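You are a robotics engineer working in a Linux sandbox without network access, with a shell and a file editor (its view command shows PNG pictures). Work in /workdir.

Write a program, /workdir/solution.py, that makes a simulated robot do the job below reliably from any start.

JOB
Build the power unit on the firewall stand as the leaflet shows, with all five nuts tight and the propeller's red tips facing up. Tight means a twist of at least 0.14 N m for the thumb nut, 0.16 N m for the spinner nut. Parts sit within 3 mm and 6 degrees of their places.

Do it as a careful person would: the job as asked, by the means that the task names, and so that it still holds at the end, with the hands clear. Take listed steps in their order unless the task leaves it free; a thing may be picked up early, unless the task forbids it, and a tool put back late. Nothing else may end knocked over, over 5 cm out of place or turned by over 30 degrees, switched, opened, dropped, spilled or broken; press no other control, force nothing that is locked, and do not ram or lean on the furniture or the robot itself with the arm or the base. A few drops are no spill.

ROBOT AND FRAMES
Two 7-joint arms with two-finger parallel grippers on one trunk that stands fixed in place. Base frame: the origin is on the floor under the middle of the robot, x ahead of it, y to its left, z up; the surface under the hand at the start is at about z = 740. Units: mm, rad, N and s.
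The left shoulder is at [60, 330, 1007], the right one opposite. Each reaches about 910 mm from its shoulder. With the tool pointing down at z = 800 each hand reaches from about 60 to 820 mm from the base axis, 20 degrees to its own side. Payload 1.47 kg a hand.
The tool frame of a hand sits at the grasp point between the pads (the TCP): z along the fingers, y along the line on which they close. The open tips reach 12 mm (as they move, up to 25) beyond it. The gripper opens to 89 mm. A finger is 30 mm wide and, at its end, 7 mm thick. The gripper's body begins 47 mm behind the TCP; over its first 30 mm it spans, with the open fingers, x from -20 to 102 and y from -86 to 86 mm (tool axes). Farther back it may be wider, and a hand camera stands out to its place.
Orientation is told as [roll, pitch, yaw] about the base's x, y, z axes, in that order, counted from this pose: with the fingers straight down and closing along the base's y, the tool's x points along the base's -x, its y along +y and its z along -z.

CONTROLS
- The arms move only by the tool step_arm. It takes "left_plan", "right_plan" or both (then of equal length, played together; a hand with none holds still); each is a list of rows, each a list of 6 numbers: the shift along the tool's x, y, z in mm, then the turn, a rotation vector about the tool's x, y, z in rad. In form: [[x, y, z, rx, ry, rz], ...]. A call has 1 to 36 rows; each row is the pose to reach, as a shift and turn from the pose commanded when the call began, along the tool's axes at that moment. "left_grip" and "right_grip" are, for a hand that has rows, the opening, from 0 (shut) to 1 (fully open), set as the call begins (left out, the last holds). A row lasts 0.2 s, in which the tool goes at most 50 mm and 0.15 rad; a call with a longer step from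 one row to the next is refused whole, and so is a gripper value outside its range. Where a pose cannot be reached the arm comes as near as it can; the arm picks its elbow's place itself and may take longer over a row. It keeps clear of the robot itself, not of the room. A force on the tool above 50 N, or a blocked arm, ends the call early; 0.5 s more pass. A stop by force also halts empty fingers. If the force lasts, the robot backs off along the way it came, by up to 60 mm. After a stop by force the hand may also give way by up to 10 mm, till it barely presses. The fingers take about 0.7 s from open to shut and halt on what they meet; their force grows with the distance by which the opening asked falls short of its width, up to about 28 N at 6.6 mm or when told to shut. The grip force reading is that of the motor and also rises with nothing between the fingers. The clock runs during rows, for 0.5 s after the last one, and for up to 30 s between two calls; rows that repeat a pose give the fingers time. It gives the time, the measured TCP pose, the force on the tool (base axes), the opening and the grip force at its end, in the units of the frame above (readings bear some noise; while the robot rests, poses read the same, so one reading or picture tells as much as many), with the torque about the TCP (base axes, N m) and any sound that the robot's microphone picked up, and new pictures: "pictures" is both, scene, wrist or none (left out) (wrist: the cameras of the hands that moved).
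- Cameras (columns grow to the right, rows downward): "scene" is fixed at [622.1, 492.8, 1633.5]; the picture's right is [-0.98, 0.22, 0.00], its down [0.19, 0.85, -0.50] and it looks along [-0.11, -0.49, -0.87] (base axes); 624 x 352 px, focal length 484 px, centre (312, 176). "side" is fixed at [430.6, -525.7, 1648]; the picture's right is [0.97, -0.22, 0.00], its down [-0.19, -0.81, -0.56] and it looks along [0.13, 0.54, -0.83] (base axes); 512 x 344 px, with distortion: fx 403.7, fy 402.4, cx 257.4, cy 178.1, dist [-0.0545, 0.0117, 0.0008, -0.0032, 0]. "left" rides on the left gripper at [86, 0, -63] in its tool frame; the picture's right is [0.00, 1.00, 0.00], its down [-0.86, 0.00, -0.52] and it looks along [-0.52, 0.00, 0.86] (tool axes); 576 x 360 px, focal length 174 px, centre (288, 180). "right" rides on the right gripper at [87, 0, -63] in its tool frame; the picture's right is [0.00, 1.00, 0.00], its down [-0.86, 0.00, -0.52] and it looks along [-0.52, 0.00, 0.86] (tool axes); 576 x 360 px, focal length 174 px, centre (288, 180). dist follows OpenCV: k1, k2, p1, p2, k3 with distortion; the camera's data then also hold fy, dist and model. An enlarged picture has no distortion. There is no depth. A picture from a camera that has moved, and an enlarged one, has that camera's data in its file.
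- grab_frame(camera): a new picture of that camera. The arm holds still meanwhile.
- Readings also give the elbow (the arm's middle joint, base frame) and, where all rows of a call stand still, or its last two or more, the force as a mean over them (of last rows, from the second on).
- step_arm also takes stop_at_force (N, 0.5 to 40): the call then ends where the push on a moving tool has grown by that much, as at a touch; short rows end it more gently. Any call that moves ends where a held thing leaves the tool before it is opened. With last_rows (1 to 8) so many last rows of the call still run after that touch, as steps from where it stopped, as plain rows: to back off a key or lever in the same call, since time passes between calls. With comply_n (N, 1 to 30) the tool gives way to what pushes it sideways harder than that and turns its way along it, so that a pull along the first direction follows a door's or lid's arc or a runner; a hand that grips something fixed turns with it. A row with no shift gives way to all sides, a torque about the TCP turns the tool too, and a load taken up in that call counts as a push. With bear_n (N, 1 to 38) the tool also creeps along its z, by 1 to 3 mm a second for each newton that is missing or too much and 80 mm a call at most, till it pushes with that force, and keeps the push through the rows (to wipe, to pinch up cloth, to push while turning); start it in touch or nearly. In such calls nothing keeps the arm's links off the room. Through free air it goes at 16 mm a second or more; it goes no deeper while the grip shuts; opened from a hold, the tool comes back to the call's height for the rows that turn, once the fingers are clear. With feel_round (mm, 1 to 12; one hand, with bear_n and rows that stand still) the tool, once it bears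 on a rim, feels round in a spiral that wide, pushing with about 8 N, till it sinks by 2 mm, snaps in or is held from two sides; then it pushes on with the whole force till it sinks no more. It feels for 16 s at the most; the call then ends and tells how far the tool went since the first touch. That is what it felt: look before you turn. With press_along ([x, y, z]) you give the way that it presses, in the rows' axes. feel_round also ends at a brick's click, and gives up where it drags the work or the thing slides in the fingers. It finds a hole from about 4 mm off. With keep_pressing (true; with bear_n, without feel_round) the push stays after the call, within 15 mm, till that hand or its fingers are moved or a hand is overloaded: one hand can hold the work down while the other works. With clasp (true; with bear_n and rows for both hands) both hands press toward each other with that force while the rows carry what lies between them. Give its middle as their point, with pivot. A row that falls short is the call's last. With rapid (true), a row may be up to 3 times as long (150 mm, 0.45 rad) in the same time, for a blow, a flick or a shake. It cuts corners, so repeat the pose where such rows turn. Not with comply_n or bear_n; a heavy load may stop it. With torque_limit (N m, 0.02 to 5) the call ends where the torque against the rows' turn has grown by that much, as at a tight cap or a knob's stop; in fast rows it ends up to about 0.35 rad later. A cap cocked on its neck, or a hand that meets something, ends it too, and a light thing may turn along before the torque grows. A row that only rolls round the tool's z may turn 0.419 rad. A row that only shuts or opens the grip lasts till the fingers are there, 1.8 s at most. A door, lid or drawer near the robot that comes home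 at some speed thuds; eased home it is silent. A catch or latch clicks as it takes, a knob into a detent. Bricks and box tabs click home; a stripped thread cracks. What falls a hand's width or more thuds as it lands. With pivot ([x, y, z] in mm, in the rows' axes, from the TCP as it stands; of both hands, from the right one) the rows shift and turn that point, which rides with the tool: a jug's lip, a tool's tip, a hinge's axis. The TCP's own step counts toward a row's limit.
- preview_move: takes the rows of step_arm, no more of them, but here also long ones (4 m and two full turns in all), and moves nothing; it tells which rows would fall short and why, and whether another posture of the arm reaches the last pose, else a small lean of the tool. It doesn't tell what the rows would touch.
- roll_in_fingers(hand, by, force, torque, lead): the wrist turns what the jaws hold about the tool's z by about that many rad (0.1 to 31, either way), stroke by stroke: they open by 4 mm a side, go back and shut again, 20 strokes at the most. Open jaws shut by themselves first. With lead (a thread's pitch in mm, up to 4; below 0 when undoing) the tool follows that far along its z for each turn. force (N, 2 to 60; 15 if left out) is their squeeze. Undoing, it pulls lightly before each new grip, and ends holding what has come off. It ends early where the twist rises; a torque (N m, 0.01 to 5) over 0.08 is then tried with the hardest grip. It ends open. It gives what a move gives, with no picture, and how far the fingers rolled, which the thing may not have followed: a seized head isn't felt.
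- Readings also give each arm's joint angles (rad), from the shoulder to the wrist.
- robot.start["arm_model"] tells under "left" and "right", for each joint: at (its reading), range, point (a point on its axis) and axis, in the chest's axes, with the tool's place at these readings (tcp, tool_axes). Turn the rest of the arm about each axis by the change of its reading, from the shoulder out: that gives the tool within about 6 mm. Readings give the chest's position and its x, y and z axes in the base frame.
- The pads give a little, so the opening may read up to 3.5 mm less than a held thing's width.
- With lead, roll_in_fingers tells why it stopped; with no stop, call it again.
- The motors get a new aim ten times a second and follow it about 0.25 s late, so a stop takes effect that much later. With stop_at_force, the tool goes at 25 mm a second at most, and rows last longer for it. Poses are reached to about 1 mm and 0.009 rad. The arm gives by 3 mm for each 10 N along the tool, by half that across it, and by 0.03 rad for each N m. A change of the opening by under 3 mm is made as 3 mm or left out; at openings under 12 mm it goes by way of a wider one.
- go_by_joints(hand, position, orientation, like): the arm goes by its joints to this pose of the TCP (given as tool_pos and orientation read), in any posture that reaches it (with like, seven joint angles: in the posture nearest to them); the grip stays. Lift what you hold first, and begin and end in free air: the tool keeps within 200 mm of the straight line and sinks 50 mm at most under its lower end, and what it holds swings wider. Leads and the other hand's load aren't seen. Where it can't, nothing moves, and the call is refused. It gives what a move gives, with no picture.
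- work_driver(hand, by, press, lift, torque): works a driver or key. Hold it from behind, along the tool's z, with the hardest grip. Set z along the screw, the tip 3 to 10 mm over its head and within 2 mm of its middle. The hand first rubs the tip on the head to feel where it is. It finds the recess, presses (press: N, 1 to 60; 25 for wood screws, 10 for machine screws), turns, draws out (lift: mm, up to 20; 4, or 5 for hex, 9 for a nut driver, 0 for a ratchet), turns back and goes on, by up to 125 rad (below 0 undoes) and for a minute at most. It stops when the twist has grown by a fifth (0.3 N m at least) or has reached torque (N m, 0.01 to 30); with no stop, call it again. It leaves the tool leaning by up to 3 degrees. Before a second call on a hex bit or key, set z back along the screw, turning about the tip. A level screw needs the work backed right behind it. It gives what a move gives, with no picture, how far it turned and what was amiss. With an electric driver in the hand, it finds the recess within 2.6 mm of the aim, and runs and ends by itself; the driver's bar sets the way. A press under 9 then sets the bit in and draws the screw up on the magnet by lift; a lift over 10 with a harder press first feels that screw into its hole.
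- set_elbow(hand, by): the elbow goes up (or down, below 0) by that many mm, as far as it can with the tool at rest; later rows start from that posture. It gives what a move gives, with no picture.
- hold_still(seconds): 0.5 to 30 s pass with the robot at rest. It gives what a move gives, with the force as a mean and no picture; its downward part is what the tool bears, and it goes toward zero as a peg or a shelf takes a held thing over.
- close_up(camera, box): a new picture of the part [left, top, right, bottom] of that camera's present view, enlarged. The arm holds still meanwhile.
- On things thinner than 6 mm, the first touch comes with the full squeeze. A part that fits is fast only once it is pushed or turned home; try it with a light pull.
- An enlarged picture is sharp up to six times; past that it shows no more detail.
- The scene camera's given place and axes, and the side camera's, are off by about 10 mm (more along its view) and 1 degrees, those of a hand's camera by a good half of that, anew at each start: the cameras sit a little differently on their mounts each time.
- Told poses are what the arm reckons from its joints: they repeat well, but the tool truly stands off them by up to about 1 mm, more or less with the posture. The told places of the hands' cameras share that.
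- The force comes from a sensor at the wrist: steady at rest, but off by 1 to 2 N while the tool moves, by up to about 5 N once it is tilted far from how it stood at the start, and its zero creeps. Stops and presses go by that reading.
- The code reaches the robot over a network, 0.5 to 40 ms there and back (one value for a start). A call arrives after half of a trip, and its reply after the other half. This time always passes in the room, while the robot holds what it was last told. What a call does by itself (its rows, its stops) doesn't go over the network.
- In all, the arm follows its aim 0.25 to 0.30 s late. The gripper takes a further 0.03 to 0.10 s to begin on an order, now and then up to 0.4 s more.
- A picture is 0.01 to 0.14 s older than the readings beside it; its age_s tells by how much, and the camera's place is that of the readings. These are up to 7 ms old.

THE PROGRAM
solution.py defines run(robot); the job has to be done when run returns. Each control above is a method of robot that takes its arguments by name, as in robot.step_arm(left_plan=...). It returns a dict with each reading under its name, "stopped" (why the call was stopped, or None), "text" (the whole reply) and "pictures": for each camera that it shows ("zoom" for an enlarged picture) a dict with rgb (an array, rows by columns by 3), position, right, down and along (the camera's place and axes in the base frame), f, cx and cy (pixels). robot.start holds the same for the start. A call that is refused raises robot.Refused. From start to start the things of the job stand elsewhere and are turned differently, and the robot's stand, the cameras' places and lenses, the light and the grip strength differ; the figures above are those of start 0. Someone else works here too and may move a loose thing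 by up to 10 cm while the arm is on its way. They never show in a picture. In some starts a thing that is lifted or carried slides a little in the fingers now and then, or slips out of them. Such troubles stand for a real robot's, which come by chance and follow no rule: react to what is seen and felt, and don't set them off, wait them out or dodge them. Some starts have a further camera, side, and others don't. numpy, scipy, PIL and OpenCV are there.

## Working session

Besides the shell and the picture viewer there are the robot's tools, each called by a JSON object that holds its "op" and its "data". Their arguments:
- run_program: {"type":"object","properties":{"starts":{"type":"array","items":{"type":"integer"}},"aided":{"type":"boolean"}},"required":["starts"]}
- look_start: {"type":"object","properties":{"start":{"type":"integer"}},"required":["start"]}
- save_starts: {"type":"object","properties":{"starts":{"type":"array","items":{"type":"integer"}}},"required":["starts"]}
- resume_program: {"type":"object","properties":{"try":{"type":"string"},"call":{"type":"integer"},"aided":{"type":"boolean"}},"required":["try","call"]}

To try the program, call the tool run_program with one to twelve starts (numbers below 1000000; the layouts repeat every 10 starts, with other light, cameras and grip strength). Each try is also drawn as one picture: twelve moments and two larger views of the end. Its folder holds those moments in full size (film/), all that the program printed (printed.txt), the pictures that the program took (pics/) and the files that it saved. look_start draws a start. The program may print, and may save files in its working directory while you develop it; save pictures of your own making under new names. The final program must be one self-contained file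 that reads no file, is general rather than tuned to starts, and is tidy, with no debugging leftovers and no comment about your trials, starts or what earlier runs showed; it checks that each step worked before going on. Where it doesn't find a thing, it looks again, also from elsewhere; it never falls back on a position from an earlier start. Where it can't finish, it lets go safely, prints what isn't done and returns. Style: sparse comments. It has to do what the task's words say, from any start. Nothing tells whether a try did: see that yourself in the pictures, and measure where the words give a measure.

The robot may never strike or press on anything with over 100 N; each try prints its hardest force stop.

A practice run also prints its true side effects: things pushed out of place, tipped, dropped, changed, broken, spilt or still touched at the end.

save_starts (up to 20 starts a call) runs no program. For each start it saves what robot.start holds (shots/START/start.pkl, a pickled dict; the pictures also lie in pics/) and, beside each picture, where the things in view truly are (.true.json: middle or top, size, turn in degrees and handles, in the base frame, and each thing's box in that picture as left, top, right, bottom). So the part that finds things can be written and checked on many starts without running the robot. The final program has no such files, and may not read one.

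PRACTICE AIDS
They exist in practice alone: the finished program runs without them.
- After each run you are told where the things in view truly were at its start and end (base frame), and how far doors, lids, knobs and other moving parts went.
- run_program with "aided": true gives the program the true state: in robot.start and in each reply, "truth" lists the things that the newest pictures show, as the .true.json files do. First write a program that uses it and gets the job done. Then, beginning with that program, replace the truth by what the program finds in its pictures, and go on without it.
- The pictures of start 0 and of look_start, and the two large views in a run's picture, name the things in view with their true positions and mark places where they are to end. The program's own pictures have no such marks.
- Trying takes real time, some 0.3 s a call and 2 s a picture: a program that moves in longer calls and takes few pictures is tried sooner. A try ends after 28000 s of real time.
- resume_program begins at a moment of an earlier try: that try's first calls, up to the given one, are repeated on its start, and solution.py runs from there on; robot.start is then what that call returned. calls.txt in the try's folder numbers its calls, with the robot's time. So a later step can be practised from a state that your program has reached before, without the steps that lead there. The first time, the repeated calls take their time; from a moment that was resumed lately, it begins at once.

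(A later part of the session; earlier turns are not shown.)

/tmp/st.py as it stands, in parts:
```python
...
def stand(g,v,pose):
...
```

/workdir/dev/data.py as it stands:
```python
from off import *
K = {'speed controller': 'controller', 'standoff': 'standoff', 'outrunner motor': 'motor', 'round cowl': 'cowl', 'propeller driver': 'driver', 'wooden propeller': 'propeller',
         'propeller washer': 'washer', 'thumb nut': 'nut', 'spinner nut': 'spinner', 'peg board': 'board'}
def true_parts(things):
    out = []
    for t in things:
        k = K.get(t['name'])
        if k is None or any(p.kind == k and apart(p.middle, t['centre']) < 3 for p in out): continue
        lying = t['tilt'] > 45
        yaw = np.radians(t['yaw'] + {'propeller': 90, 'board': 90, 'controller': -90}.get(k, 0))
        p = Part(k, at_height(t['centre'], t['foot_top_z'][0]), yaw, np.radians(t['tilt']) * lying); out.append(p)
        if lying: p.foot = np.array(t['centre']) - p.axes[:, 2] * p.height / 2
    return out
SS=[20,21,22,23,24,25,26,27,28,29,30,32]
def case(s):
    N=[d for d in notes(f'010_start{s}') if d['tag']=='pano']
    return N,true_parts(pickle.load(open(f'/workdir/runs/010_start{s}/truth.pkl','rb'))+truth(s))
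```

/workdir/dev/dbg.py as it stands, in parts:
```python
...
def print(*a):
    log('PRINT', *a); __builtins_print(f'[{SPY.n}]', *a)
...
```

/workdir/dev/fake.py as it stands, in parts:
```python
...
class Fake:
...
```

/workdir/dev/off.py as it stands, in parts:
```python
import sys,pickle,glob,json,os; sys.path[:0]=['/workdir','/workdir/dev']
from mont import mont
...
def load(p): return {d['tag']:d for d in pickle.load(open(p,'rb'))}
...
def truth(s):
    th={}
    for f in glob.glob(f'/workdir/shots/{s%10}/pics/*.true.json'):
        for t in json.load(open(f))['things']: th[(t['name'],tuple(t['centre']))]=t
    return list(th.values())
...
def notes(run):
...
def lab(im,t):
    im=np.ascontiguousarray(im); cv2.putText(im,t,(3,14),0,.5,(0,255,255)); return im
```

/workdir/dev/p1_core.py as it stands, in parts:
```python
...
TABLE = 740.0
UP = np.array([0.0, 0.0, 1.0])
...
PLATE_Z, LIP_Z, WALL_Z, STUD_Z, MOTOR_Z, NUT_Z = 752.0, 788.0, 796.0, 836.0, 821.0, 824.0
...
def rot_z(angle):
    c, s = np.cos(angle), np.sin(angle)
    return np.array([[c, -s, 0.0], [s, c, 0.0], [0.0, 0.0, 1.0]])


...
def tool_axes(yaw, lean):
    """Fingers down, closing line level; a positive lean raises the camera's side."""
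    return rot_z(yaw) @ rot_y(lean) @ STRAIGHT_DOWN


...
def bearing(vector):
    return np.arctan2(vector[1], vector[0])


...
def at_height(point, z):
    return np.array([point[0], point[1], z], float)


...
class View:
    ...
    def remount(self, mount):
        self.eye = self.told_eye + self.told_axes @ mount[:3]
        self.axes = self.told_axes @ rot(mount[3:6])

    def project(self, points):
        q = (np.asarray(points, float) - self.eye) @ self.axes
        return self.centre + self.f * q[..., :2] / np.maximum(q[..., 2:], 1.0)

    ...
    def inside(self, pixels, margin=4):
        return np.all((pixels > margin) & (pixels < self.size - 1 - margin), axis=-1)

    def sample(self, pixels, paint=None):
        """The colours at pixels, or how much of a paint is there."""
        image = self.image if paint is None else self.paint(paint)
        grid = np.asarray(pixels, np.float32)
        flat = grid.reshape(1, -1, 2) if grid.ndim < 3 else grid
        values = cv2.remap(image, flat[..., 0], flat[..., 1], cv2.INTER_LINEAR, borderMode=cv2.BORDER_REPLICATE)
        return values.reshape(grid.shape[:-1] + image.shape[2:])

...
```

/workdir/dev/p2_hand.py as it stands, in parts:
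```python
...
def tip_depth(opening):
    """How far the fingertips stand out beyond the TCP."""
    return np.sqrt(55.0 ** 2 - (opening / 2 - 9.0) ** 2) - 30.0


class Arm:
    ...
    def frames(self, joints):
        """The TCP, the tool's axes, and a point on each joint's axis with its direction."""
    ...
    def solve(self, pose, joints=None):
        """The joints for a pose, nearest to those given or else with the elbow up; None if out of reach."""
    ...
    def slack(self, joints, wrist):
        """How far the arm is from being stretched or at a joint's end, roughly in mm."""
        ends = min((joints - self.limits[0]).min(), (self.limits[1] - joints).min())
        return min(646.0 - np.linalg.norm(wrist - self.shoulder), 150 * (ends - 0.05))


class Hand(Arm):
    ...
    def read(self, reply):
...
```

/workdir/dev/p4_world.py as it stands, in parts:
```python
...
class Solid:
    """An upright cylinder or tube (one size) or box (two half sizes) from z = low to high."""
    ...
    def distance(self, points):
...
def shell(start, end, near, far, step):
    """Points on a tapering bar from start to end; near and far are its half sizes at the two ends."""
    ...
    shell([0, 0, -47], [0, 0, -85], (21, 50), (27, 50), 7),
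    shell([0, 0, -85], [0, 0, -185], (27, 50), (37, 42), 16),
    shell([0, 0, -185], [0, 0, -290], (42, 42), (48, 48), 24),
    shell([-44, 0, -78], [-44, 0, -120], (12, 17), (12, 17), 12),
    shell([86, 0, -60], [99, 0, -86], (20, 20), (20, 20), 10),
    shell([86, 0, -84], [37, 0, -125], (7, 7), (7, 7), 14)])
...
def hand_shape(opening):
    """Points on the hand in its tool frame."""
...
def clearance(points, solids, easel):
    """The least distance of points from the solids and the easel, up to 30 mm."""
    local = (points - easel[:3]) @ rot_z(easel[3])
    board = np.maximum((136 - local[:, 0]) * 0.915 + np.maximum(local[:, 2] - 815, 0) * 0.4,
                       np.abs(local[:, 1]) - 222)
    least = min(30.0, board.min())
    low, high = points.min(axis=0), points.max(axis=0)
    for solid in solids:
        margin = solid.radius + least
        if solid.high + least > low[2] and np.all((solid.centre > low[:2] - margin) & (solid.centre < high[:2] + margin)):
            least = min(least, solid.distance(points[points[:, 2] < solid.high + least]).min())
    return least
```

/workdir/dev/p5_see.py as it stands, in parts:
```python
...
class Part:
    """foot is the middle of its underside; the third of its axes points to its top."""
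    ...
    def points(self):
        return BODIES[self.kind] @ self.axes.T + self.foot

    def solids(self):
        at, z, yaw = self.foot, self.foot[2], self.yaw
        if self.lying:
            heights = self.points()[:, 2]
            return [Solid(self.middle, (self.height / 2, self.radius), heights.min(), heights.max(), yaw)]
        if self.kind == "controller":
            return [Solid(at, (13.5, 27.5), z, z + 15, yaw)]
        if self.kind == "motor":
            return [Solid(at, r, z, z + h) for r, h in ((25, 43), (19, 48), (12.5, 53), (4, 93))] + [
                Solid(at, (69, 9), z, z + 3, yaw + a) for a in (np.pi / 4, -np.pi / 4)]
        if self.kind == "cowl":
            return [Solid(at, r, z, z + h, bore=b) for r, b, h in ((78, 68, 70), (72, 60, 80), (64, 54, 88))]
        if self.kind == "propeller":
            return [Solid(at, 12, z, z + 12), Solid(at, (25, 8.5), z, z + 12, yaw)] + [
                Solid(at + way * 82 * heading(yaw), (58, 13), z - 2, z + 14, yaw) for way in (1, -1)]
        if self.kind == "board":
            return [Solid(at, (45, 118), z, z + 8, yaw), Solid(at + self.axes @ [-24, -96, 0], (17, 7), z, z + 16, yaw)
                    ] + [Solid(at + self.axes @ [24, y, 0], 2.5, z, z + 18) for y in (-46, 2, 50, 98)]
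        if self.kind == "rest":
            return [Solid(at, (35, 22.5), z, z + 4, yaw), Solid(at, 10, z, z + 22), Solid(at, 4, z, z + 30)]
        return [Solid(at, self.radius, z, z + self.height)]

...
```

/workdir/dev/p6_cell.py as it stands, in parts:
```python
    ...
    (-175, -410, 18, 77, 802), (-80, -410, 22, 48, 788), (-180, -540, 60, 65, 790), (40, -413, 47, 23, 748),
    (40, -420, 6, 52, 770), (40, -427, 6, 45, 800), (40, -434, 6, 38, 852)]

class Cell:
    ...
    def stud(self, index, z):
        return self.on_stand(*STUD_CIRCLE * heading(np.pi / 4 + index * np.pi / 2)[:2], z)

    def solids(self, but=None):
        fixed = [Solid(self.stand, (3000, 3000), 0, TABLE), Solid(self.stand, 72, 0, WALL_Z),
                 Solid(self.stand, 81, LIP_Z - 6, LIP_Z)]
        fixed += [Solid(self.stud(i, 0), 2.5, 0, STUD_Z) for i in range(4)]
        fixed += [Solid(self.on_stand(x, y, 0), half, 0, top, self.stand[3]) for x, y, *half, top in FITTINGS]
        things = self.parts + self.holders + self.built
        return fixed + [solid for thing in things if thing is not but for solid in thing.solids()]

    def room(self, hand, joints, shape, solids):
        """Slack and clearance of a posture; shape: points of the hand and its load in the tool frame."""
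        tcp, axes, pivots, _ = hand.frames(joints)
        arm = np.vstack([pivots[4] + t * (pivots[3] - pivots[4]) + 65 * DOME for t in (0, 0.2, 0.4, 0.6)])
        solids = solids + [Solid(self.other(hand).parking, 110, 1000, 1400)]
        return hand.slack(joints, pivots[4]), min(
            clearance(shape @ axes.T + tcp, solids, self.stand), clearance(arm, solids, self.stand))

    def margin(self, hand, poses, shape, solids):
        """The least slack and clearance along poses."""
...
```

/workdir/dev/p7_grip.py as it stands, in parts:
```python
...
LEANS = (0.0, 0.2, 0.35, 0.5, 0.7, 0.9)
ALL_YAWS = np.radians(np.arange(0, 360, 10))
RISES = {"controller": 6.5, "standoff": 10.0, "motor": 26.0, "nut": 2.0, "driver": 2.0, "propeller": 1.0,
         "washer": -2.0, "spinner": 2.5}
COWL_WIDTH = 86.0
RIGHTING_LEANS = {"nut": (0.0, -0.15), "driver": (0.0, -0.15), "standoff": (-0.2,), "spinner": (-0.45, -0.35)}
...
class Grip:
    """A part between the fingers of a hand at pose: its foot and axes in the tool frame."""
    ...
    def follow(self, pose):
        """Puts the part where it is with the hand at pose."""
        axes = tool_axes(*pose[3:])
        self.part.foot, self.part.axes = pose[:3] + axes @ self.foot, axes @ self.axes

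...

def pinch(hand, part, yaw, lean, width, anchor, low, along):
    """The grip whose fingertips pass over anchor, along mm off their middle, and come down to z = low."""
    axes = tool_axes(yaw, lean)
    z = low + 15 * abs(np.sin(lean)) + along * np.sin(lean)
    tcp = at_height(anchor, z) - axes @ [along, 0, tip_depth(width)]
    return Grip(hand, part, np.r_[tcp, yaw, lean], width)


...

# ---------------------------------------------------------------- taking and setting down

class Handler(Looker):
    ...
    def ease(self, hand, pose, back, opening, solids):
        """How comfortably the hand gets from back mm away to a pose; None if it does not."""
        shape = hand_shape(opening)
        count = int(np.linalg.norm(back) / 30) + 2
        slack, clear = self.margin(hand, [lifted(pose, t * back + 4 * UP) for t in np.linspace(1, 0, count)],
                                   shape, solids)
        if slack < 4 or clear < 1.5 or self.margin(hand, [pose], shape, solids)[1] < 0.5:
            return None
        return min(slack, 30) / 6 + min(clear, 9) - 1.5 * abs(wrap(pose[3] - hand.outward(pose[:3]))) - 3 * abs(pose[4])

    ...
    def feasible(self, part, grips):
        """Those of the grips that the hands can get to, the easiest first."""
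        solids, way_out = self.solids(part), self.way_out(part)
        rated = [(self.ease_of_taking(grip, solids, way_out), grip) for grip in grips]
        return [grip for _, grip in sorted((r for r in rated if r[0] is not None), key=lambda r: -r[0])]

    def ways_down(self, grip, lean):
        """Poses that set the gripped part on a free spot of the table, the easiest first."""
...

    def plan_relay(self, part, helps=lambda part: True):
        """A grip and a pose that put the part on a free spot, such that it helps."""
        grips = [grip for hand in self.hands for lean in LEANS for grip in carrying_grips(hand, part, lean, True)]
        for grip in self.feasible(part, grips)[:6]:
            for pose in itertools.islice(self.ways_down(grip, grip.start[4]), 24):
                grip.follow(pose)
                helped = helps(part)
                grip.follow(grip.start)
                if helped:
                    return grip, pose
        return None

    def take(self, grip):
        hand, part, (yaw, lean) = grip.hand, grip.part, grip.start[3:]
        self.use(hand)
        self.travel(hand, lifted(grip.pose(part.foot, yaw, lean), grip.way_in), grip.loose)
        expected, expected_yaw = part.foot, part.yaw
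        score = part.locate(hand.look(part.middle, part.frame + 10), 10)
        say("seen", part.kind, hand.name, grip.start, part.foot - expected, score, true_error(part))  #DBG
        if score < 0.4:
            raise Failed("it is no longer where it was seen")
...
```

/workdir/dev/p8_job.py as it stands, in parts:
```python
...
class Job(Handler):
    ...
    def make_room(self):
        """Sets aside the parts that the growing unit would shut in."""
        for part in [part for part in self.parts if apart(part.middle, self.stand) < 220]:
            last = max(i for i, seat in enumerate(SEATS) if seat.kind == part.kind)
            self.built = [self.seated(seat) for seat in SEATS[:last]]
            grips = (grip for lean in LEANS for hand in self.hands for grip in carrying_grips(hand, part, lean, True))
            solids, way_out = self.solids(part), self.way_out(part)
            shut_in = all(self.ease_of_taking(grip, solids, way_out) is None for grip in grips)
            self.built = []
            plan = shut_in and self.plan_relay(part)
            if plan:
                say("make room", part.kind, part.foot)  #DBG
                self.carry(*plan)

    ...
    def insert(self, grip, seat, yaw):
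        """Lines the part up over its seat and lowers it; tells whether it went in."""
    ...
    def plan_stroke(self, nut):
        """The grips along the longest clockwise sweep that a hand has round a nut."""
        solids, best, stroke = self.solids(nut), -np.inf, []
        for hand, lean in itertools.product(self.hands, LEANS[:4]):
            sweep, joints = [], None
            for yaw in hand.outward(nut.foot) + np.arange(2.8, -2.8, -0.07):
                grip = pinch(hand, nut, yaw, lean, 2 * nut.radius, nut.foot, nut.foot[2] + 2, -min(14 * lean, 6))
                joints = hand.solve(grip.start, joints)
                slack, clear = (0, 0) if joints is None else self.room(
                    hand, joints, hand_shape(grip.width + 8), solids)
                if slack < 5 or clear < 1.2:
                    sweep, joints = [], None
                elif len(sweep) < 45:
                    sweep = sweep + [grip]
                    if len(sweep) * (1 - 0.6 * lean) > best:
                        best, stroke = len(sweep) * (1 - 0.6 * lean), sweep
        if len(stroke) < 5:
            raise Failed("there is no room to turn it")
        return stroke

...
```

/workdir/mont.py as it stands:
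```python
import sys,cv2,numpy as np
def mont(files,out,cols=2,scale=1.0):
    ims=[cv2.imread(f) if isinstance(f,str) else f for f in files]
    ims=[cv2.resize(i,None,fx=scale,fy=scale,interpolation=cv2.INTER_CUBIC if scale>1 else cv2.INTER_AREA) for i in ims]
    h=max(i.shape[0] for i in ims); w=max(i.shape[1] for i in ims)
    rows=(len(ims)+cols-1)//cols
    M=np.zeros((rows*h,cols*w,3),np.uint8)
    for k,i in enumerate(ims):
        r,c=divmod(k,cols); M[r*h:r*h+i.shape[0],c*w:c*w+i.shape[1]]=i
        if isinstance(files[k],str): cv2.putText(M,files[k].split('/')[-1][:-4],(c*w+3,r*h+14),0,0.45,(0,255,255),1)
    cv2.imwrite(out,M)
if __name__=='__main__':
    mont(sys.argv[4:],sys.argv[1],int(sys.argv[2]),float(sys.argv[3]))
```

View /tmp/m.png

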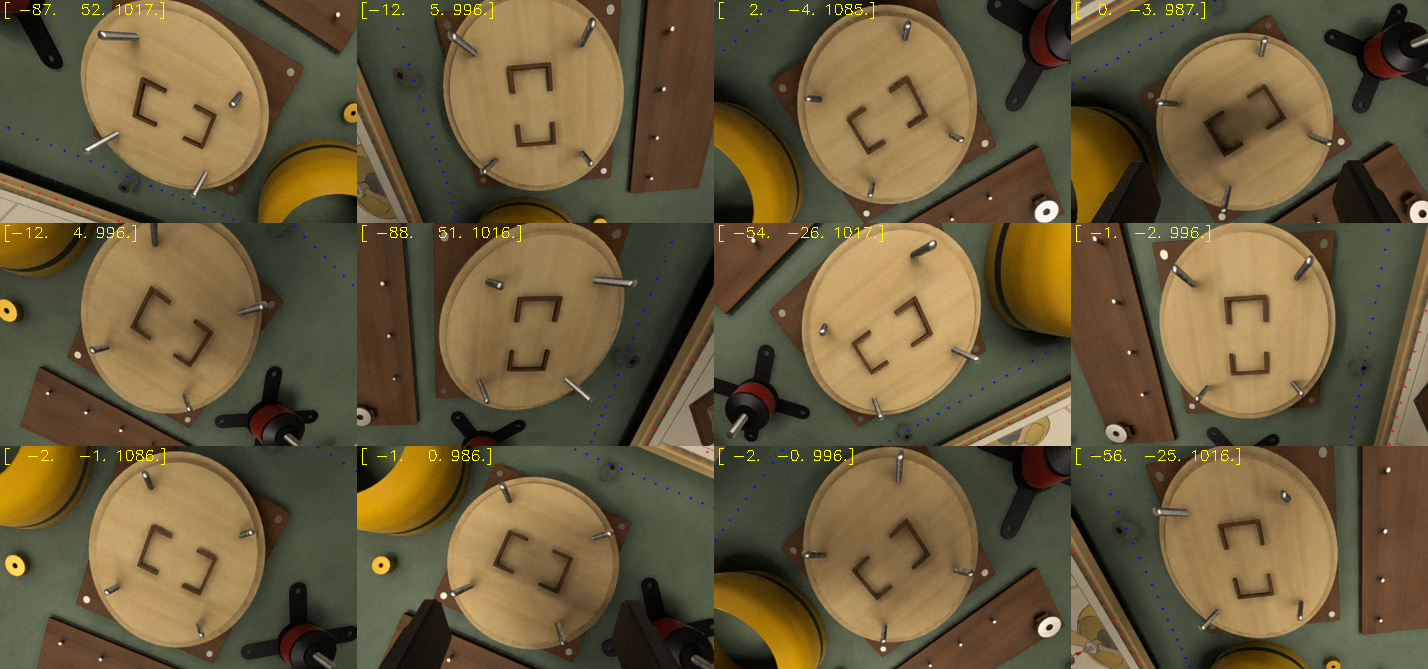

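```bash
cd /workdir/dev && cat > /tmp/q.py <<'E'
import sys; sys.path.insert(0,'/workdir/dev')
from data import *
N=[d for d in notes('010_start25')]
pan=[d for d in N if d['tag']=='pano']
st=pan[0]['stand'][:3]*[1,1,0]; print(st,[d['stand'] for d in pan])
cal=[d for d in N if d['tag']=='calib']
rows=[]
for d in [cal[0],cal[5],cal[1],pan[0],cal[6],cal[7],pan[2]]:
    v=d['v']
    h='left' if d['n']<=pan[1]['n'] and (d['tag']=='pano' or d in cal[:6]) else 'right'
    ref=pan[0] if any(d is c for c in cal[:6]) or d is pan[0] else pan[2]
    if d['tag']=='calib':
        same=[p for p in pan if p['hand']==('left' if any(d is c for c in cal[:6]) else 'right')][0]
        v.remount(same['mount']); s=same['stand']
    else: s=d['stand']
    xs=np.arange(110,210,0.1); ys=np.arange(-150,150,5.)
    P=np.stack(np.broadcast_arrays(xs[None,:],ys[:,None],790.),-1)@rot_z(s[3]).T+s[:3]*[1,1,0]
    px=v.project(P); c=v.sample(px); m=v.inside(px)[...,None]
    ok=m[:,700,0]|m[:,500,0]
    prof=(c*m)[ok].sum(0)/np.maximum(m[ok].sum(0),1)
    im=np.tile(prof[None,:,::-1],(70,1,1)).astype(np.uint8)
    for x in range(110,210,10): cv2.putText(im,str(x),((x-110)*10,66),0,.4,(255,255,0)); im[55:,(x-110)*10]=255
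    rows.append(lab(im,str((v.eye-s[:3]*[1,1,0]).round())))
cv2.imwrite('/tmp/m.png',np.vstack(rows))
E
sed -i "/h='left' if d\['n'\]/d;/ref=pan\[0\]/d" /tmp/q.py; python3 /tmp/q.py
```

```text
[690.02 -50.77  -0.  ] [array([690.02, -50.77,  -0.  ,  -0.  ]), array([690.02, -50.77,  -0.  ,  -0.  ]), array([688.4 , -50.39,   0.  ,   0.  ]), array([688.4 , -50.39,   0.  ,   0.  ])]
```

View /tmp/m.png

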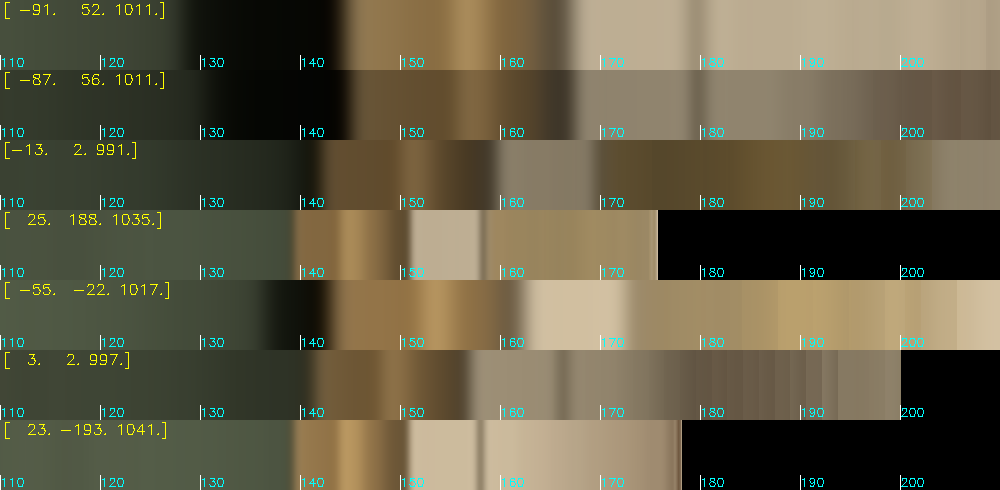

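```bash
cd /workdir/dev && python3 - <<'E'
s=open('p4_world.py').read()
s=s.replace('''    board = np.maximum((136 - local[:, 0]) * 0.915 + np.maximum(local[:, 2] - 815, 0) * 0.4,
                       np.abs(local[:, 1]) - 222)
''','''    ahead = np.minimum(135 - local[:, 0], 30) + np.maximum(local[:, 2] - 812, 0) * 0.43
    board = np.max([0.92 * ahead, np.abs(local[:, 1]) - 222, 798 - local[:, 2]], axis=0)
''').replace("np.minimum(135 - local[:, 0], 30) +","135 - local[:, 0] +")
open('p4_world.py','w').write(s)
s=open('p6_cell.py').read()
s=s.replace("(40, -420, 6, 52, 770), (40, -427, 6, 45, 800), (40, -434, 6, 38, 852)]","(40, -420, 6, 52, 770), (40, -427, 6, 45, 800), (40, -434, 6, 38, 852),\n    (165, 205, 15, 8, 800), (165, -205, 15, 8, 800)]")
open('p6_cell.py','w').write(s)
E
cat > t_reach.py <<'E'
exec(open("off.py").read()); exec(open("fake.py").read())
from data import true_parts as tp
for N,kind in ((1,'standoff'),(3,'driver'),(4,'standoff'),(5,'standoff')):
    job=Job(Fake(N)); job.stand=np.array([690,-50,0,0.])
    P=tp(pickle.load(open(f'/workdir/runs/010_start{20+N%10}/truth.pkl','rb'))+truth(N))
    t=max((p for p in P if p.kind==kind),key=lambda p:p.foot[0]); part=Part(kind,t.foot)
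    solids=job.solids()
    res=[]
    for hand in job.hands:
      for yaw in np.radians(np.arange(60,300,5)):
        for lean in np.arange(0,1.25,.1):
          for rise in ((10,17) if kind=='standoff' else (2,4)):
            for along in (-9,0,9):
                g=pinch(hand,part,yaw,lean,2*part.radius,part.foot,part.foot[2]+rise,along)
                m=job.margin(hand,[g.start],hand_shape(g.width+10),solids)
                if m[0]>-1: res.append((min(m[0]/2,m[1]),hand.name,round(np.degrees(yaw)),round(lean,1),rise,along,m.round(1)))
    res.sort(key=lambda r:-r[0]); print(N,kind,part.foot)
    for r in res[:6]: print('  ',r[1:])
E
OMP_NUM_THREADS=1 timeout 580 python3 t_reach.py
```

```text
1 standoff [ 792. -113.  740.]
   ('right', 235, np.float64(0.5), 17, 9, array([52.4,  4.9]))
   ('right', 230, np.float64(0.5), 17, 9, array([59.4,  4.9]))
   ('right', 235, np.float64(0.6), 17, 9, array([62.1,  4.9]))
   ('right', 235, np.float64(0.7), 17, 9, array([68.6,  4.8]))
   ('right', 235, np.float64(0.7), 17, 0, array([64.6,  4.8]))
   ('right', 230, np.float64(0.7), 17, 0, array([71.3,  4.8]))
3 driver [ 807. -122.  740.]
   ('right', 235, np.float64(1.1), 4, -9, array([62.6,  0. ]))
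   ('right', 150, np.float64(0.7), 4, 0, array([41.3, -0.1]))
   ('right', 145, np.float64(0.7), 4, -9, array([28.6, -0.3]))
   ('left', 150, np.float64(0.7), 4, 0, array([-0.9,  0. ]))
   ('right', 145, np.float64(0.7), 4, 0, array([31.6, -0.5]))
   ('right', 225, np.float64(0.8), 4, 0, array([67.5, -0.5]))
4 standoff [ 806. -132.  740.]
   ('right', 225, np.float64(1.2), 17, 9, array([78. ,  9.5]))
   ('right', 225, np.float64(1.1), 17, 9, array([85.6,  9.2]))
   ('right', 230, np.float64(1.1), 17, 9, array([79.7,  9. ]))
   ('right', 225, np.float64(1.0), 17, 9, array([82. ,  8.9]))
   ('right', 230, np.float64(1.2), 17, 9, array([81.9,  8.8]))
   ('right', 220, np.float64(1.0), 17, 9, array([84.5,  8.5]))
5 standoff [816. -87. 740.]
   ('right', 170, np.float64(0.7), 17, 9, array([57.2,  1.5]))
   ('right', 165, np.float64(0.7), 17, 0, array([46.4,  1.4]))
   ('left', 165, np.float64(0.7), 17, 0, array([5.4, 1.4]))
   ('left', 170, np.float64(0.7), 17, 9, array([7.6, 1.4]))
   ('left', 165, np.float64(0.7), 10, 0, array([4.6, 1.1]))
   ('right', 165, np.float64(0.7), 10, 0, array([45.5,  1.1]))
```

```bash
cd /workdir/dev && cat > t_reach.py <<'E'
exec(open("off.py").read()); exec(open("fake.py").read())
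from data import true_parts as tp
FAR=np.array([9999.,0,0,0])
for N,kind in ((3,'driver'),(5,'standoff')):
    job=Job(Fake(N)); job.stand=np.array([690,-50,0,0.])
    P=tp(pickle.load(open(f'/workdir/runs/010_start{20+N%10}/truth.pkl','rb'))+truth(N))
    t=max((p for p in P if p.kind==kind),key=lambda p:p.foot[0]); part=Part(kind,t.foot)
    solids=job.solids()
    res=[]
    for hand in job.hands[:1]:
      for yaw in np.radians(np.arange(90,290,3)):
        for lean in np.arange(0.3,1.4,.05):
          for rise in ((19,) if kind=='standoff' else (5,)):
            for along in (-10,0,10):
                g=pinch(hand,part,yaw,lean,2*part.radius,part.foot,part.foot[2]+rise,along)
                S=hand_shape(g.width+8); W=S@tool_axes(yaw,lean).T+g.start[:3]
                m=clearance(W,solids[1:],job.stand)
                res.append((m,round(np.degrees(yaw)),round(lean,2),rise,along,S,W,g))
    res.sort(key=lambda r:-r[0]); print(N,kind,part.foot)
    seen=[]
    for r in res:
        if any(abs(r[1]-a)<15 for a in seen): continue
        seen.append(r[1]); S,W,g=r[5:]
        d1=np.array([clearance(w[None],[],job.stand) for w in W]); d2=np.min([s.distance(W) for s in solids[1:]],0)
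        print(np.round(r[:5],2),'easel',d1.min().round(1),S[d1.argmin()],'stand',d2.min().round(1),S[d2.argmin()],W[d2.argmin()]-job.stand[:3], job.margin(g.hand,[g.start],S,solids))
        if len(seen)>4: break
E
OMP_NUM_THREADS=1 timeout 580 python3 t_reach.py
```

```text
3 driver [ 807. -122.  740.]
[  1.21 219.     0.65   5.     0.  ] easel 3.5 [  7.    62.42 -37.83] stand 1.2 [-12.   -32.    17.26] [ 85.9  -56.01 752.81] [67.6   1.21]
[  0.86 144.     0.7    5.     0.  ] easel 8.4 [ 13.33 -32.   -10.07] stand 0.9 [-24.    16.67 -66.  ] [ 45.03 -40.32 808.64] [29.66  0.68]
[  0.77 168.     0.65   5.     0.  ] easel 5.5 [103.89 -20.   -51.06] stand 0.8 [-25.   -16.67 -72.33] [ 43.5  -39.34 816.27] [63.45  0.77]
[  0.62 234.     1.1    5.   -10.  ] easel 0.6 [  7.    65.02 -47.46] stand 1.0 [-12.22 -32.    12.7 ] [ 84.19 -62.72 752.96] [64.17  0.61]
[  0.46 183.     0.6    5.     0.  ] easel 1.0 [103.89  20.   -51.06] stand 0.5 [-13.5  -35.71 -85.  ] [ 42.1  -40.16 836.46] [74.29  0.46]
5 standoff [816. -87. 740.]
[  1.51 165.     0.75  19.    10.  ] easel 9.3 [ 15.3  -18.4   10.42] stand 1.5 [-23.    30.   -59.67] [ 39.19 -44.8  815.47] [54.37  1.52]
[  1.43 207.     0.75  19.     0.  ] easel 3.6 [15.3  18.4   3.15] stand 1.4 [-23.   -30.   -59.67] [ 45.99 -44.1  815.47] [69.01  1.43]
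[  1.12 150.     0.7   19.     0.  ] easel 1.9 [ 12.89 -25.    -0.26] stand 1.1 [ -7.    47.2  -69.45] [ 45.09 -44.79 836.37] [22.12  1.02]
[  0.69 192.     0.8   19.   -10.  ] easel 3.0 [15.3  18.4   3.15] stand 0.7 [-13.5 -10.  -85. ] [ 44.38 -44.13 836.69] [63.03  0.69]
[  0.64 135.     0.7   19.    10.  ] easel 0.7 [  7.   -56.65 -34.84] stand 0.6 [-56.     5.67 -78.  ] [ 39.4   41.59 811.34] [-1. -1.]
```

```bash
cd /workdir/dev && python3 - <<'E'
s=open('p4_world.py').read()
s=s.replace('''    shell([0, 0, -85], [0, 0, -185], (27, 50), (37, 42), 16),
''','''    shell([0, 0, -85], [0, 0, -115], (27, 50), (30, 48), 8),
    shell([0, 0, -115], [0, 0, -185], (30, 48), (37, 42), 16),
''').replace("(12, 17), (12, 17), 12)","(12, 17), (12, 17), 8)").replace("(20, 20), (20, 20), 10)","(20, 20), (20, 20), 8)")
open('p4_world.py','w').write(s)
s=open('p6_cell.py').read()
s=s.replace("Solid(self.stud(i, 0), 2.5, 0, STUD_Z)","Solid(self.stud(i, 0), 4.5, 0, STUD_Z)")
open('p6_cell.py','w').write(s)
s=open('p5_see.py').read()
s=s.replace("Solid(at + self.axes @ [24, y, 0], 2.5, z, z + 18)","Solid(at + self.axes @ [24, y, 0], 3, z, z + 18)")
open('p5_see.py','w').write(s)
s=open('t_reach.py').read()
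s=s.replace("np.arange(90,290,3)","np.arange(-180,180,4)").replace("np.arange(0.3,1.4,.05)","np.arange(-.6,1.4,.07)").replace("((3,'driver'),(5,'standoff'))","[((3,'driver'),(5,'standoff'))[int(sys.argv[1])]]")
s=s.replace("                res.append(","                if m<-4: continue\n                m=min(m,job.margin(hand,[g.start],S,[])[0])\n                res.append(")
open('t_reach.py','w').write(s)
E
export OMP_NUM_THREADS=1; timeout 580 python3 t_reach.py 0 > /tmp/f0.txt & timeout 580 python3 t_reach.py 1; wait; cat /tmp/f0.txt
```

```text
5 standoff [816. -87. 740.]
[  4.62   8.    -0.32  19.   -10.  ] easel 8.6 [-15.3  -18.4   -0.49] stand 4.6 [103.89  20.   -51.06] [ -7.52 -35.57 803.2 ] [15.02  4.64]
[  4.21  28.    -0.39  19.   -10.  ] easel 4.2 [-15.3  -18.4   -0.49] stand 7.1 [ 24.    36.67 -66.  ] [ 50.48 -35.62 839.71] [21.73  4.22]
[  2.2  -16.    -0.32  19.   -10.  ] easel 6.2 [-15.3   18.4   -0.49] stand 2.2 [103.89 -20.   -51.06] [ -6.42 -19.84 803.2 ] [2.3 2.2]
[  -0.66 -172.      0.73   19.     10.  ] easel 10.7 [15.3  18.4  14.05] stand -0.7 [-24.    -3.33 -66.  ] [ 40.38 -45.67 820.78] [74.23 -0.66]
[ -0.81 160.     0.59  19.    10.  ] easel 1.3 [103.89 -20.   -51.06] stand -0.8 [-23.    36.67 -59.67] [ 43.45 -45.97 824.87] [35.38 -0.81]
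3 driver [ 807. -122.  740.]
[ 3.68 28.   -0.39  5.    0.  ] easel 3.7 [ -7.   -62.42 -37.83] stand 4.8 [12.   32.   17.26] [ 89.65 -50.3  753.11] [32.34  3.69]
[  2.59   4.    -0.18   5.   -10.  ] easel 9.4 [-56. -17. -78.] stand 4.1 [15.3  25.4  16.99] [ 89.   -48.5  752.62] [2.59 4.03]
[   1.01 -140.      0.66    5.      0.  ] easel 2.8 [  7.    62.42 -37.83] stand 1.0 [-12.   -32.    17.26] [ 85.63 -56.55 752.79] [67.18  1.01]
[   0.41 -124.      1.15    5.    -10.  ] easel 1.4 [  7.    62.81 -52.55] stand 0.4 [-15.3  -25.4    6.08] [ 85.18 -73.75 752.37] [61.86  0.41]
[ -1.   -24.    -0.18   5.   -10.  ] easel 3.5 [-21.  50. -47.] stand -0.2 [ 15.3  -21.7   20.62] [ 84.75 -81.4  749.05] [-1. -1.]
```

```bash
cd /workdir/dev && cat > t_reach.py <<'E'
exec(open("off.py").read()); exec(open("fake.py").read())
from data import true_parts as tp
for N,kind in [((3,'driver'),(5,'standoff'))[int(sys.argv[1])]]:
    job=Job(Fake(N)); job.stand=np.array([690,-50,0,0.])
    P=tp(pickle.load(open(f'/workdir/runs/010_start{20+N%10}/truth.pkl','rb'))+truth(N))
    t=max((p for p in P if p.kind==kind),key=lambda p:p.foot[0]); part=Part(kind,t.foot)
    solids=job.solids()
    res=[]
    for hand in job.hands[:1]:
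      for yaw in np.radians(np.arange(-180,180,4)):
        for lean in np.arange(-.6,1.4,.05):
          for depth in ((5,) if kind=='standoff' else (3.5,)):
            for along in (-11,-6,0,6,11):
                A=tool_axes(yaw,lean); w=2*part.radius
                tcp=part.foot+(part.height-depth)*UP-A@[along,0,tip_depth(w)]
                g=Grip(hand,part,np.r_[tcp,yaw,lean],w)
                S=hand_shape(g.width+8); W=S@A.T+tcp
                m=min(clearance(W,solids[1:],job.stand),(W[:,2].min()-740)*3)
                if m<-4: continue
                m=min(m,job.margin(hand,[g.start],S,[])[0])
                res.append((m,round(np.degrees(yaw)),round(lean,2),depth,along,S,W,g))
    res.sort(key=lambda r:-r[0]); print(N,kind,part.foot)
    seen=[]
    for r in res:
        if any(abs(r[1]-a)<15 for a in seen): continue
        seen.append(r[1]); S,W,g=r[5:]
        d1=np.array([clearance(w[None],[],job.stand) for w in W]); d2=np.min([s.distance(W) for s in solids[1:]],0)
        print(np.round(r[:5],2),'easel',d1.min().round(1),S[d1.argmin()],'stand',d2.min().round(1),S[d2.argmin()],W[d2.argmin()]-job.stand[:3], job.margin(g.hand,[g.start],S,solids))
        if len(seen)>4: break
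E
export OMP_NUM_THREADS=1; timeout 580 python3 t_reach.py 0 > /tmp/f0.txt & timeout 580 python3 t_reach.py 1; wait; cat /tmp/f0.txt
```

```text
5 standoff [816. -87. 740.]
[  4.21  28.    -0.35   5.   -11.  ] easel 4.6 [ -7.   -56.65 -34.84] stand 4.2 [103.89  20.   -51.06] [ -1.7  -82.25 792.02] [18.76  4.21]
[ 3.43  8.   -0.3   5.   -6.  ] easel 6.6 [-15.3  -18.4   -7.76] stand 3.4 [103.89  20.   -51.06] [ -2.99 -34.93 800.15] [9.43 3.51]
[ -0.69 160.     0.8    5.   -11.  ] easel 2.4 [ 15.3  -18.4   -0.49] stand -0.7 [-24.    36.67 -66.  ] [ 43.63 -46.04 814.05] [40.67 -0.69]
[  -0.74 -148.      0.75    5.    -11.  ] easel -0.2 [15.3  18.4  -4.13] stand -0.7 [-24.   -36.67 -66.  ] [ 45.92 -43.8  817.7 ] [59.61 -0.75]
[-0.85 -8.   -0.3   5.   -6.  ] easel 6.6 [-15.3   18.4   -7.76] stand -0.9 [103.89  -6.67 -51.06] [ -1.13 -25.86 800.15] [ 1.67 -0.85]
3 driver [ 807. -122.  740.]
[ 3.72 28.   -0.55  3.5  11.  ] easel 3.7 [ -7.   -62.42 -37.83] stand 3.8 [  7.    58.51 -35.11] [ 64.9  -33.44 799.66] [60.06  3.77]
[ 3.   4.  -0.2  3.5 -6. ] easel 7.1 [-56. -17. -78.] stand 3.0 [103.89  13.33 -51.06] [ -6.4  -67.26 799.  ] [3.59 2.79]
[  -0.06 -128.      1.05    3.5   -11.  ] easel -0.1 [  7.    65.02 -47.46] stand -0.0 [-12.22 -32.    12.7 ] [ 84.95 -61.04 751.45] [64.86 -0.07]
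[ -1.   -20.    -0.15   3.5  -11.  ] easel 3.0 [-56.  17. -78.] stand -1.0 [ 15.3  -21.7   16.99] [ 84.05 -83.1  750.29] [-1. -1.]
[  -1.49 -172.      0.7     3.5   -11.  ] easel 4.8 [103.89  20.   -51.06] stand -1.5 [-11.57 -42.31 -85.  ] [ 40.64 -40.01 830.1 ] [76.33 -1.71]
```

```bash
cd /workdir/dev && python3 - <<'E'
s=open('p7_grip.py').read()
a=s.index('def pinch('); b=s.index('# ---------------------------------------------------------------- taking and')
s=s[:a]+'''def pinch(hand, part, yaw, lean, width, anchor, low, along, shallow=False):
    """The grip whose fingertips pass over anchor, along mm off their middle, and come down to z = low.

    A shallow grip only just overlaps the part, and the fingers open less for it.
    """
    z = low + 15 * abs(np.sin(lean)) + along * np.sin(lean)
    if shallow:
        z = max(z, part.top - OVERLAPS.get(part.kind, 3.5))
    tcp = at_height(anchor, z) - tool_axes(yaw, lean) @ [along, 0, tip_depth(width)]
    grip = Grip(hand, part, np.r_[tcp, yaw, lean], width)
    grip.loose -= 4 * shallow
    return [grip] if z < part.top - min(3.4, part.height / 2.1) else []


def carrying_grips(hand, part, lean, cramped=False):
    """The grips with one lean; the cramped ones are many more, and less sure."""
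    alongs = [-np.clip(30 * lean, -9, 9) * (part.kind not in ("controller", "motor", "propeller"))]
    alongs = (-11, -5, 0, 5, 11) if cramped else [-12 * (lean > 0)] if part.kind == "washer" else alongs
    grips = []
    if part.kind == "cowl":
        for yaw in ALL_YAWS if lean > 0.3 else ():
            tcp = part.foot + 87 * UP - tool_axes(yaw, lean)[:, 2] * (tip_depth(COWL_WIDTH) - 12 - 20 * lean)
            grips.append(Grip(hand, part, np.r_[tcp, yaw, lean], COWL_WIDTH))
    elif part.lying:
        bottom, anchor = part.points()[:, 2].min(), part.foot + min(part.height / 2, 12) * part.axes[:, 2]
        for yaw, along in itertools.product(part.yaw + np.array([0, np.pi]), alongs):
            grips += pinch(hand, part, yaw, lean, 2 * part.radius, anchor, bottom + 1.5, along)
            if part.height < 2 * part.radius:
                grips += pinch(hand, part, yaw + np.pi / 2, lean, part.height, anchor, bottom + 10, along)
    else:
        yaws = np.r_[ALL_YAWS, ALL_YAWS + 0.087] if cramped else ALL_YAWS
        yaws = part.yaw + np.array([0, np.pi]) if part.kind in ("controller", "propeller") else yaws
        width = 54.0 if part.kind == "controller" else 2 * part.radius
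        low = max(part.foot[2] + RISES[part.kind], TABLE + 1)
        for yaw, along in itertools.product(yaws, alongs):
            grips += pinch(hand, part, yaw, lean, width, part.foot, low, along, cramped and part.kind in OVERLAPS)
    return grips


def righting_grips(hand, part):
    """Grips on a lying part from which raising the camera's side stands it up."""
    ends = [(part.foot, part.axes[:, 2])]
    if part.kind != "spinner":
        ends.append((part.foot + part.height * part.axes[:, 2], -part.axes[:, 2]))
    low = part.points()[:, 2].min() + 1.5
    return [grip for (end, way), lean in itertools.product(ends, RIGHTING_LEANS[part.kind])
            for grip in pinch(hand, part, bearing(way) + np.pi, lean, 2 * part.radius, end + 13 * way, low, 0.0)]


'''+s[b:]
s=s.replace("OVERLAPS.get(part.kind, 3.5)","OVERLAPS[part.kind]")
s=s.replace('COWL_WIDTH = 86.0','OVERLAPS = {"standoff": 5.5, "nut": 4.5, "driver": 4.0}\nCOWL_WIDTH = 86.0')
s=s.replace('''        shape = hand_shape(opening)
        count = int(np.linalg.norm(back) / 30) + 2
''','''        shape = hand_shape(opening)
        if clearance(shape @ tool_axes(*pose[3:]).T + pose[:3], solids, self.stand) < 0.5:
            return None
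        count = int(np.linalg.norm(back) / 30) + 2
''').replace("if slack < 4 or clear < 1.5 or self.margin(hand, [pose], shape, solids)[1] < 0.5:","if slack < 4 or clear < 1.5:")
a=s.index('    def plan_relay'); b=s.index('    def take(')
s=s[:a]+'''    def plan_relay(self, part, helps=lambda part: True):
        """A grip and a pose that put the part on a free spot, such that it helps."""
        for cramped, leans in ((False, LEANS), (True, np.arange(-0.55, 1.2, 0.1))):
            grips = [grip for hand in self.hands for lean in leans for grip in carrying_grips(hand, part, lean, cramped)]
            for grip in self.feasible(part, grips)[:6]:
                for pose in itertools.islice(self.ways_down(grip, grip.start[4]), 24):
                    grip.follow(pose)
                    helped = helps(part)
                    grip.follow(grip.start)
                    if helped:
                        return grip, pose
        return None

'''+s[b:]
open('p7_grip.py','w').write(s)
s=open('p8_job.py').read()
s=s.replace("grip = pinch(hand, nut, yaw, lean, 2 * nut.radius, nut.foot, nut.foot[2] + 2, -min(14 * lean, 6))","grip, = pinch(hand, nut, yaw, lean, 2 * nut.radius, nut.foot, nut.foot[2] + 2, -min(14 * lean, 6))")
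s=s.replace("carrying_grips(hand, part, lean, True))","carrying_grips(hand, part, lean))")
open('p8_job.py','w').write(s)
E
export OMP_NUM_THREADS=1; (timeout 550 python3 t_fake.py 1 3 6 > /tmp/f0.txt 2>&1 & timeout 550 python3 t_fake.py 5 4  > /tmp/f1.txt 2>&1; wait); cat /tmp/f0.txt /tmp/f1.txt | sed 's/  */ /g'
```

```text
LAYOUT 1
 < make room standoff [ 792. -113. 740.] > standoff right [ 785. -122. 784.] [235. 49.]; < set down standoff [ 356.19 -242.61 784.24 2.44 0.85] None > controller right [403. 79. 768.] [-160. 0.]; standoff right [592. 100. 779.] [220. 20.]; standoff right [411. -63. 777.] [220. 11.]; standoff left [536. 238. 775.] [170. 0.]; standoff right [ 365. -250. 775.] [190. 0.]; motor right [ 742. -229. 791.] [200. 11.]; nut right [593. 140. 769.] [220. 11.]; < stroke right [731.66 -9.66 853.48 -1.92 0.2 ] 17 > nut right [533. -66. 777.] [270. 11.]; < stroke right [730.21 -92.25 853.48 -3.22 0.2 ] 16 > nut left [482. 95. 767.] [150. 0.]; < stroke left [645.93 -9.07 853.48 3.88 0.2 ] 44 > nut right [363. -61. 767.] [220. 0.]; < stroke right [649.01 -94.12 853.48 -0.87 0.2 ] 44 > cowl left [710. 148. 822.] [160. 20.]; driver left [584. 57. 771.] [150. 29.]; propeller right [ 551. -340. 790.] [185. 11.]; washer right [ 503. -181. 781.] [200. 11.]; spinner right [ 429. -170. 770.] [168. -20.]; < set down spinner [362.8 -33.74 767.61 2.79 1.1 ] None > spinner right [379. -39. 770.] [220. 11.]; < stroke right [690. -50. 926.83 0.08 0. ] 45 >time 47

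LAYOUT 3
 < make room standoff [795. 99. 740.] > standoff left [784. 107. 781.] [325. -20.]; < set down standoff [405.16 11.48 781.24 2.44 -0.35] None > < make room driver [ 807. -122. 740.] > driver right [ 801. -125. 771.] [ 25. -26.]; < set down driver [ 354.81 -155.96 770.85 3.84 -0.45] None > controller right [440. 121. 768.] [-11. 0.]; standoff left [ 633. -185. 779.] [140. 20.]; standoff right [ 576. -181. 777.] [250. 11.]; standoff left [413. -77. 775.] [130. 0.]; standoff right [395. 20. 775.] [230. 0.]; motor right [ 716. -226. 791.] [190. 11.]; nut left [581. 13. 771.] [180. 29.]; < stroke right [731.66 -9.66 853.48 -1.92 0.2 ] 17 > nut right [573. -77. 769.] [180. 52.]; < stroke right [730.21 -92.25 853.48 -3.22 0.2 ] 16 > nut left [ 542. -234. 769.] [130. 11.]; < stroke left [645.93 -9.07 853.48 3.88 0.2 ] 44 > nut right [462. 232. 767.] [220. 0.]; < stroke right [649.01 -94.12 853.48 -0.87 0.2 ] 44 > cowl left [685. 168. 822.] [170. 20.]; driver right [ 351. -160. 769.] [210. 11.]; propeller right [ 626. -338. 790.] [182. 11.]; washer right [ 507. -144. 781.] [200. 11.]; spinner right [ 447. -223. 770.] [305. -20.]; < set down spinner [362.8 -33.74 767.61 2.79 1.1 ] None > spinner right [379. -39. 770.] [220. 11.]; < stroke right [690. -50. 926.83 0.08 0. ] 45 >time 59

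LAYOUT 6
 controller left [578. 210. 771.] [-32. 11.]; standoff left [650. 120. 779.] [160. 29.]; standoff right [ 623. -213. 779.] [190. 29.]; standoff left [486. 68. 777.] [150. 11.]; standoff right [429. 98. 777.] [230. 11.]; motor right [ 787. -154. 792.] [200. 20.]; nut left [553. -46. 779.] [140. 29.]; < stroke left [776.84 46.16 855.13 2.55 0.5 ] 11 > < travel: none [ 389.81 -390.05 1027.01 -3.32 0. ] [490.87 -39.63 800.88 3.84 0.5 ] 0 >[145] thumb nut on stud 4: there is no clear way for the arm
[145] FAILED thumb nut on stud 4 did not work out
time 13

LAYOUT 5
 < make room standoff [816. -87. 740.] > standoff right [800. -96. 779.] [ 30. -20.]; < set down standoff [457.75 131.46 779.18 3.49 -0.35] None > controller right [435. -73. 768.] [-132. 0.]; standoff left [549. 128. 779.] [160. 20.]; standoff left [618. 202. 779.] [170. 29.]; standoff left [440. 125. 775.] [150. 0.]; standoff right [ 420. -165. 775.] [200. 0.]; motor right [ 664. -220. 791.] [190. 11.]; nut right [618. 104. 769.] [220. 11.]; < stroke right [731.66 -9.66 853.48 -1.92 0.2 ] 17 > nut right [559. 196. 769.] [230. 11.]; < stroke right [730.21 -92.25 853.48 -3.22 0.2 ] 16 > nut left [509. 187. 767.] [160. 0.]; < stroke left [645.93 -9.07 853.48 3.88 0.2 ] 44 > nut right [372. 58. 767.] [230. 0.]; < stroke right [649.01 -94.12 853.48 -0.87 0.2 ] 44 > cowl left [728. 133. 822.] [160. 20.]; driver right [442. 16. 769.] [220. 11.]; propeller right [ 540. -320. 790.] [180. 11.]; washer right [ 517. -153. 781.] [200. 11.]; spinner right [ 557. -243. 770.] [115. -20.]; < set down spinner [398.18 -58.03 767.61 4.89 1.1 ] None > spinner right [396. -41. 770.] [220. 11.]; < stroke right [690. -50. 926.83 0.08 0. ] 45 >time 42

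LAYOUT 4
 controller right [472. 192. 768.] [-179. 0.]; standoff left [756. 53. 779.] [120. 20.]; standoff right [ 798. -137. 779.] [210. 40.]; standoff right [582. 57. 775.] [240. 0.]; standoff right [501. -12. 783.] [220. 0.]; motor right [ 664. -218. 791.] [200. 11.]; nut right [ 764. -225. 769.] [240. 11.]; < stroke right [731.66 -9.66 853.48 -1.92 0.2 ] 17 > nut right [ 509. -117. 777.] [210. 11.]; < stroke right [730.21 -92.25 853.48 -3.22 0.2 ] 16 > nut left [419. -23. 767.] [140. 0.]; < stroke left [645.93 -9.07 853.48 3.88 0.2 ] 44 > nut right [542. 227. 769.] [210. 11.]; < stroke right [649.01 -94.12 853.48 -0.87 0.2 ] 44 > cowl left [658. 167. 822.] [160. 20.]; driver right [448. 35. 769.] [200. 11.]; propeller right [ 550. -337. 790.] [174. 11.]; washer right [ 513. -172. 781.] [200. 11.]; spinner right [ 424. -145. 770.] [225. -20.]; < set down spinner [398.18 -58.03 767.61 4.89 1.1 ] None > spinner right [396. -41. 770.] [220. 11.]; < stroke right [690. -50. 926.83 0.08 0. ] 45 >time 34
```

```bash
cd /workdir/dev && cat > /tmp/q.py <<'E'
exec(open("off.py").read()); exec(open("fake.py").read())
job=Job(Fake(6)); h=job.hands[0]
for dz in (0,4,15,30,60,100):
    q=h.solve(np.array([490.87,-39.63,800.88+dz,3.84,0.5])); print(dz,q, None if q is None else h.slack(q,h.frames(q)[2][4]))
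job.stand=np.array([740,0,0,0.])
from data import true_parts as tp
P=tp(pickle.load(open(f'/workdir/runs/010_start26/truth.pkl','rb'))+truth(6))
job.parts=P
for dz in (0,4,15,30,60,100):
    q=h.solve(np.array([490.87,-39.63,800.88+dz,3.84,0.5]))
    if q is not None: print(job.room(h,q,hand_shape(89),job.solids()),job.room(h,q,hand_shape(32),job.solids()))
E
python3 /tmp/q.py
```

```text
0 None None
4 [ 0.73  0.31  0.    2.34  1.14 -0.02 -1.11] 114.95803102066738
15 [ 0.72  0.27  0.    2.38  0.95 -0.01 -0.94] 109.42670090874579
30 [ 0.69  0.22  0.    2.42  0.71  0.01 -0.72] 103.69585904707024
60 [ 0.64  0.13  0.    2.45  0.4   0.08 -0.46] 99.54522752215802
100 [ 0.61  0.02  0.    2.43  0.23  0.19 -0.31] 101.39028215552307
(np.float64(114.95803102066738), 30.0) (np.float64(114.95803102066738), np.float64(25.03596422148123))
(np.float64(109.42670090874579), 30.0) (np.float64(109.42670090874579), 30.0)
(np.float64(103.69585904707024), 30.0) (np.float64(103.69585904707024), 30.0)
(np.float64(99.54522752215802), 30.0) (np.float64(99.54522752215802), 30.0)
(np.float64(101.39028215552307), 30.0) (np.float64(101.39028215552307), 30.0)
```

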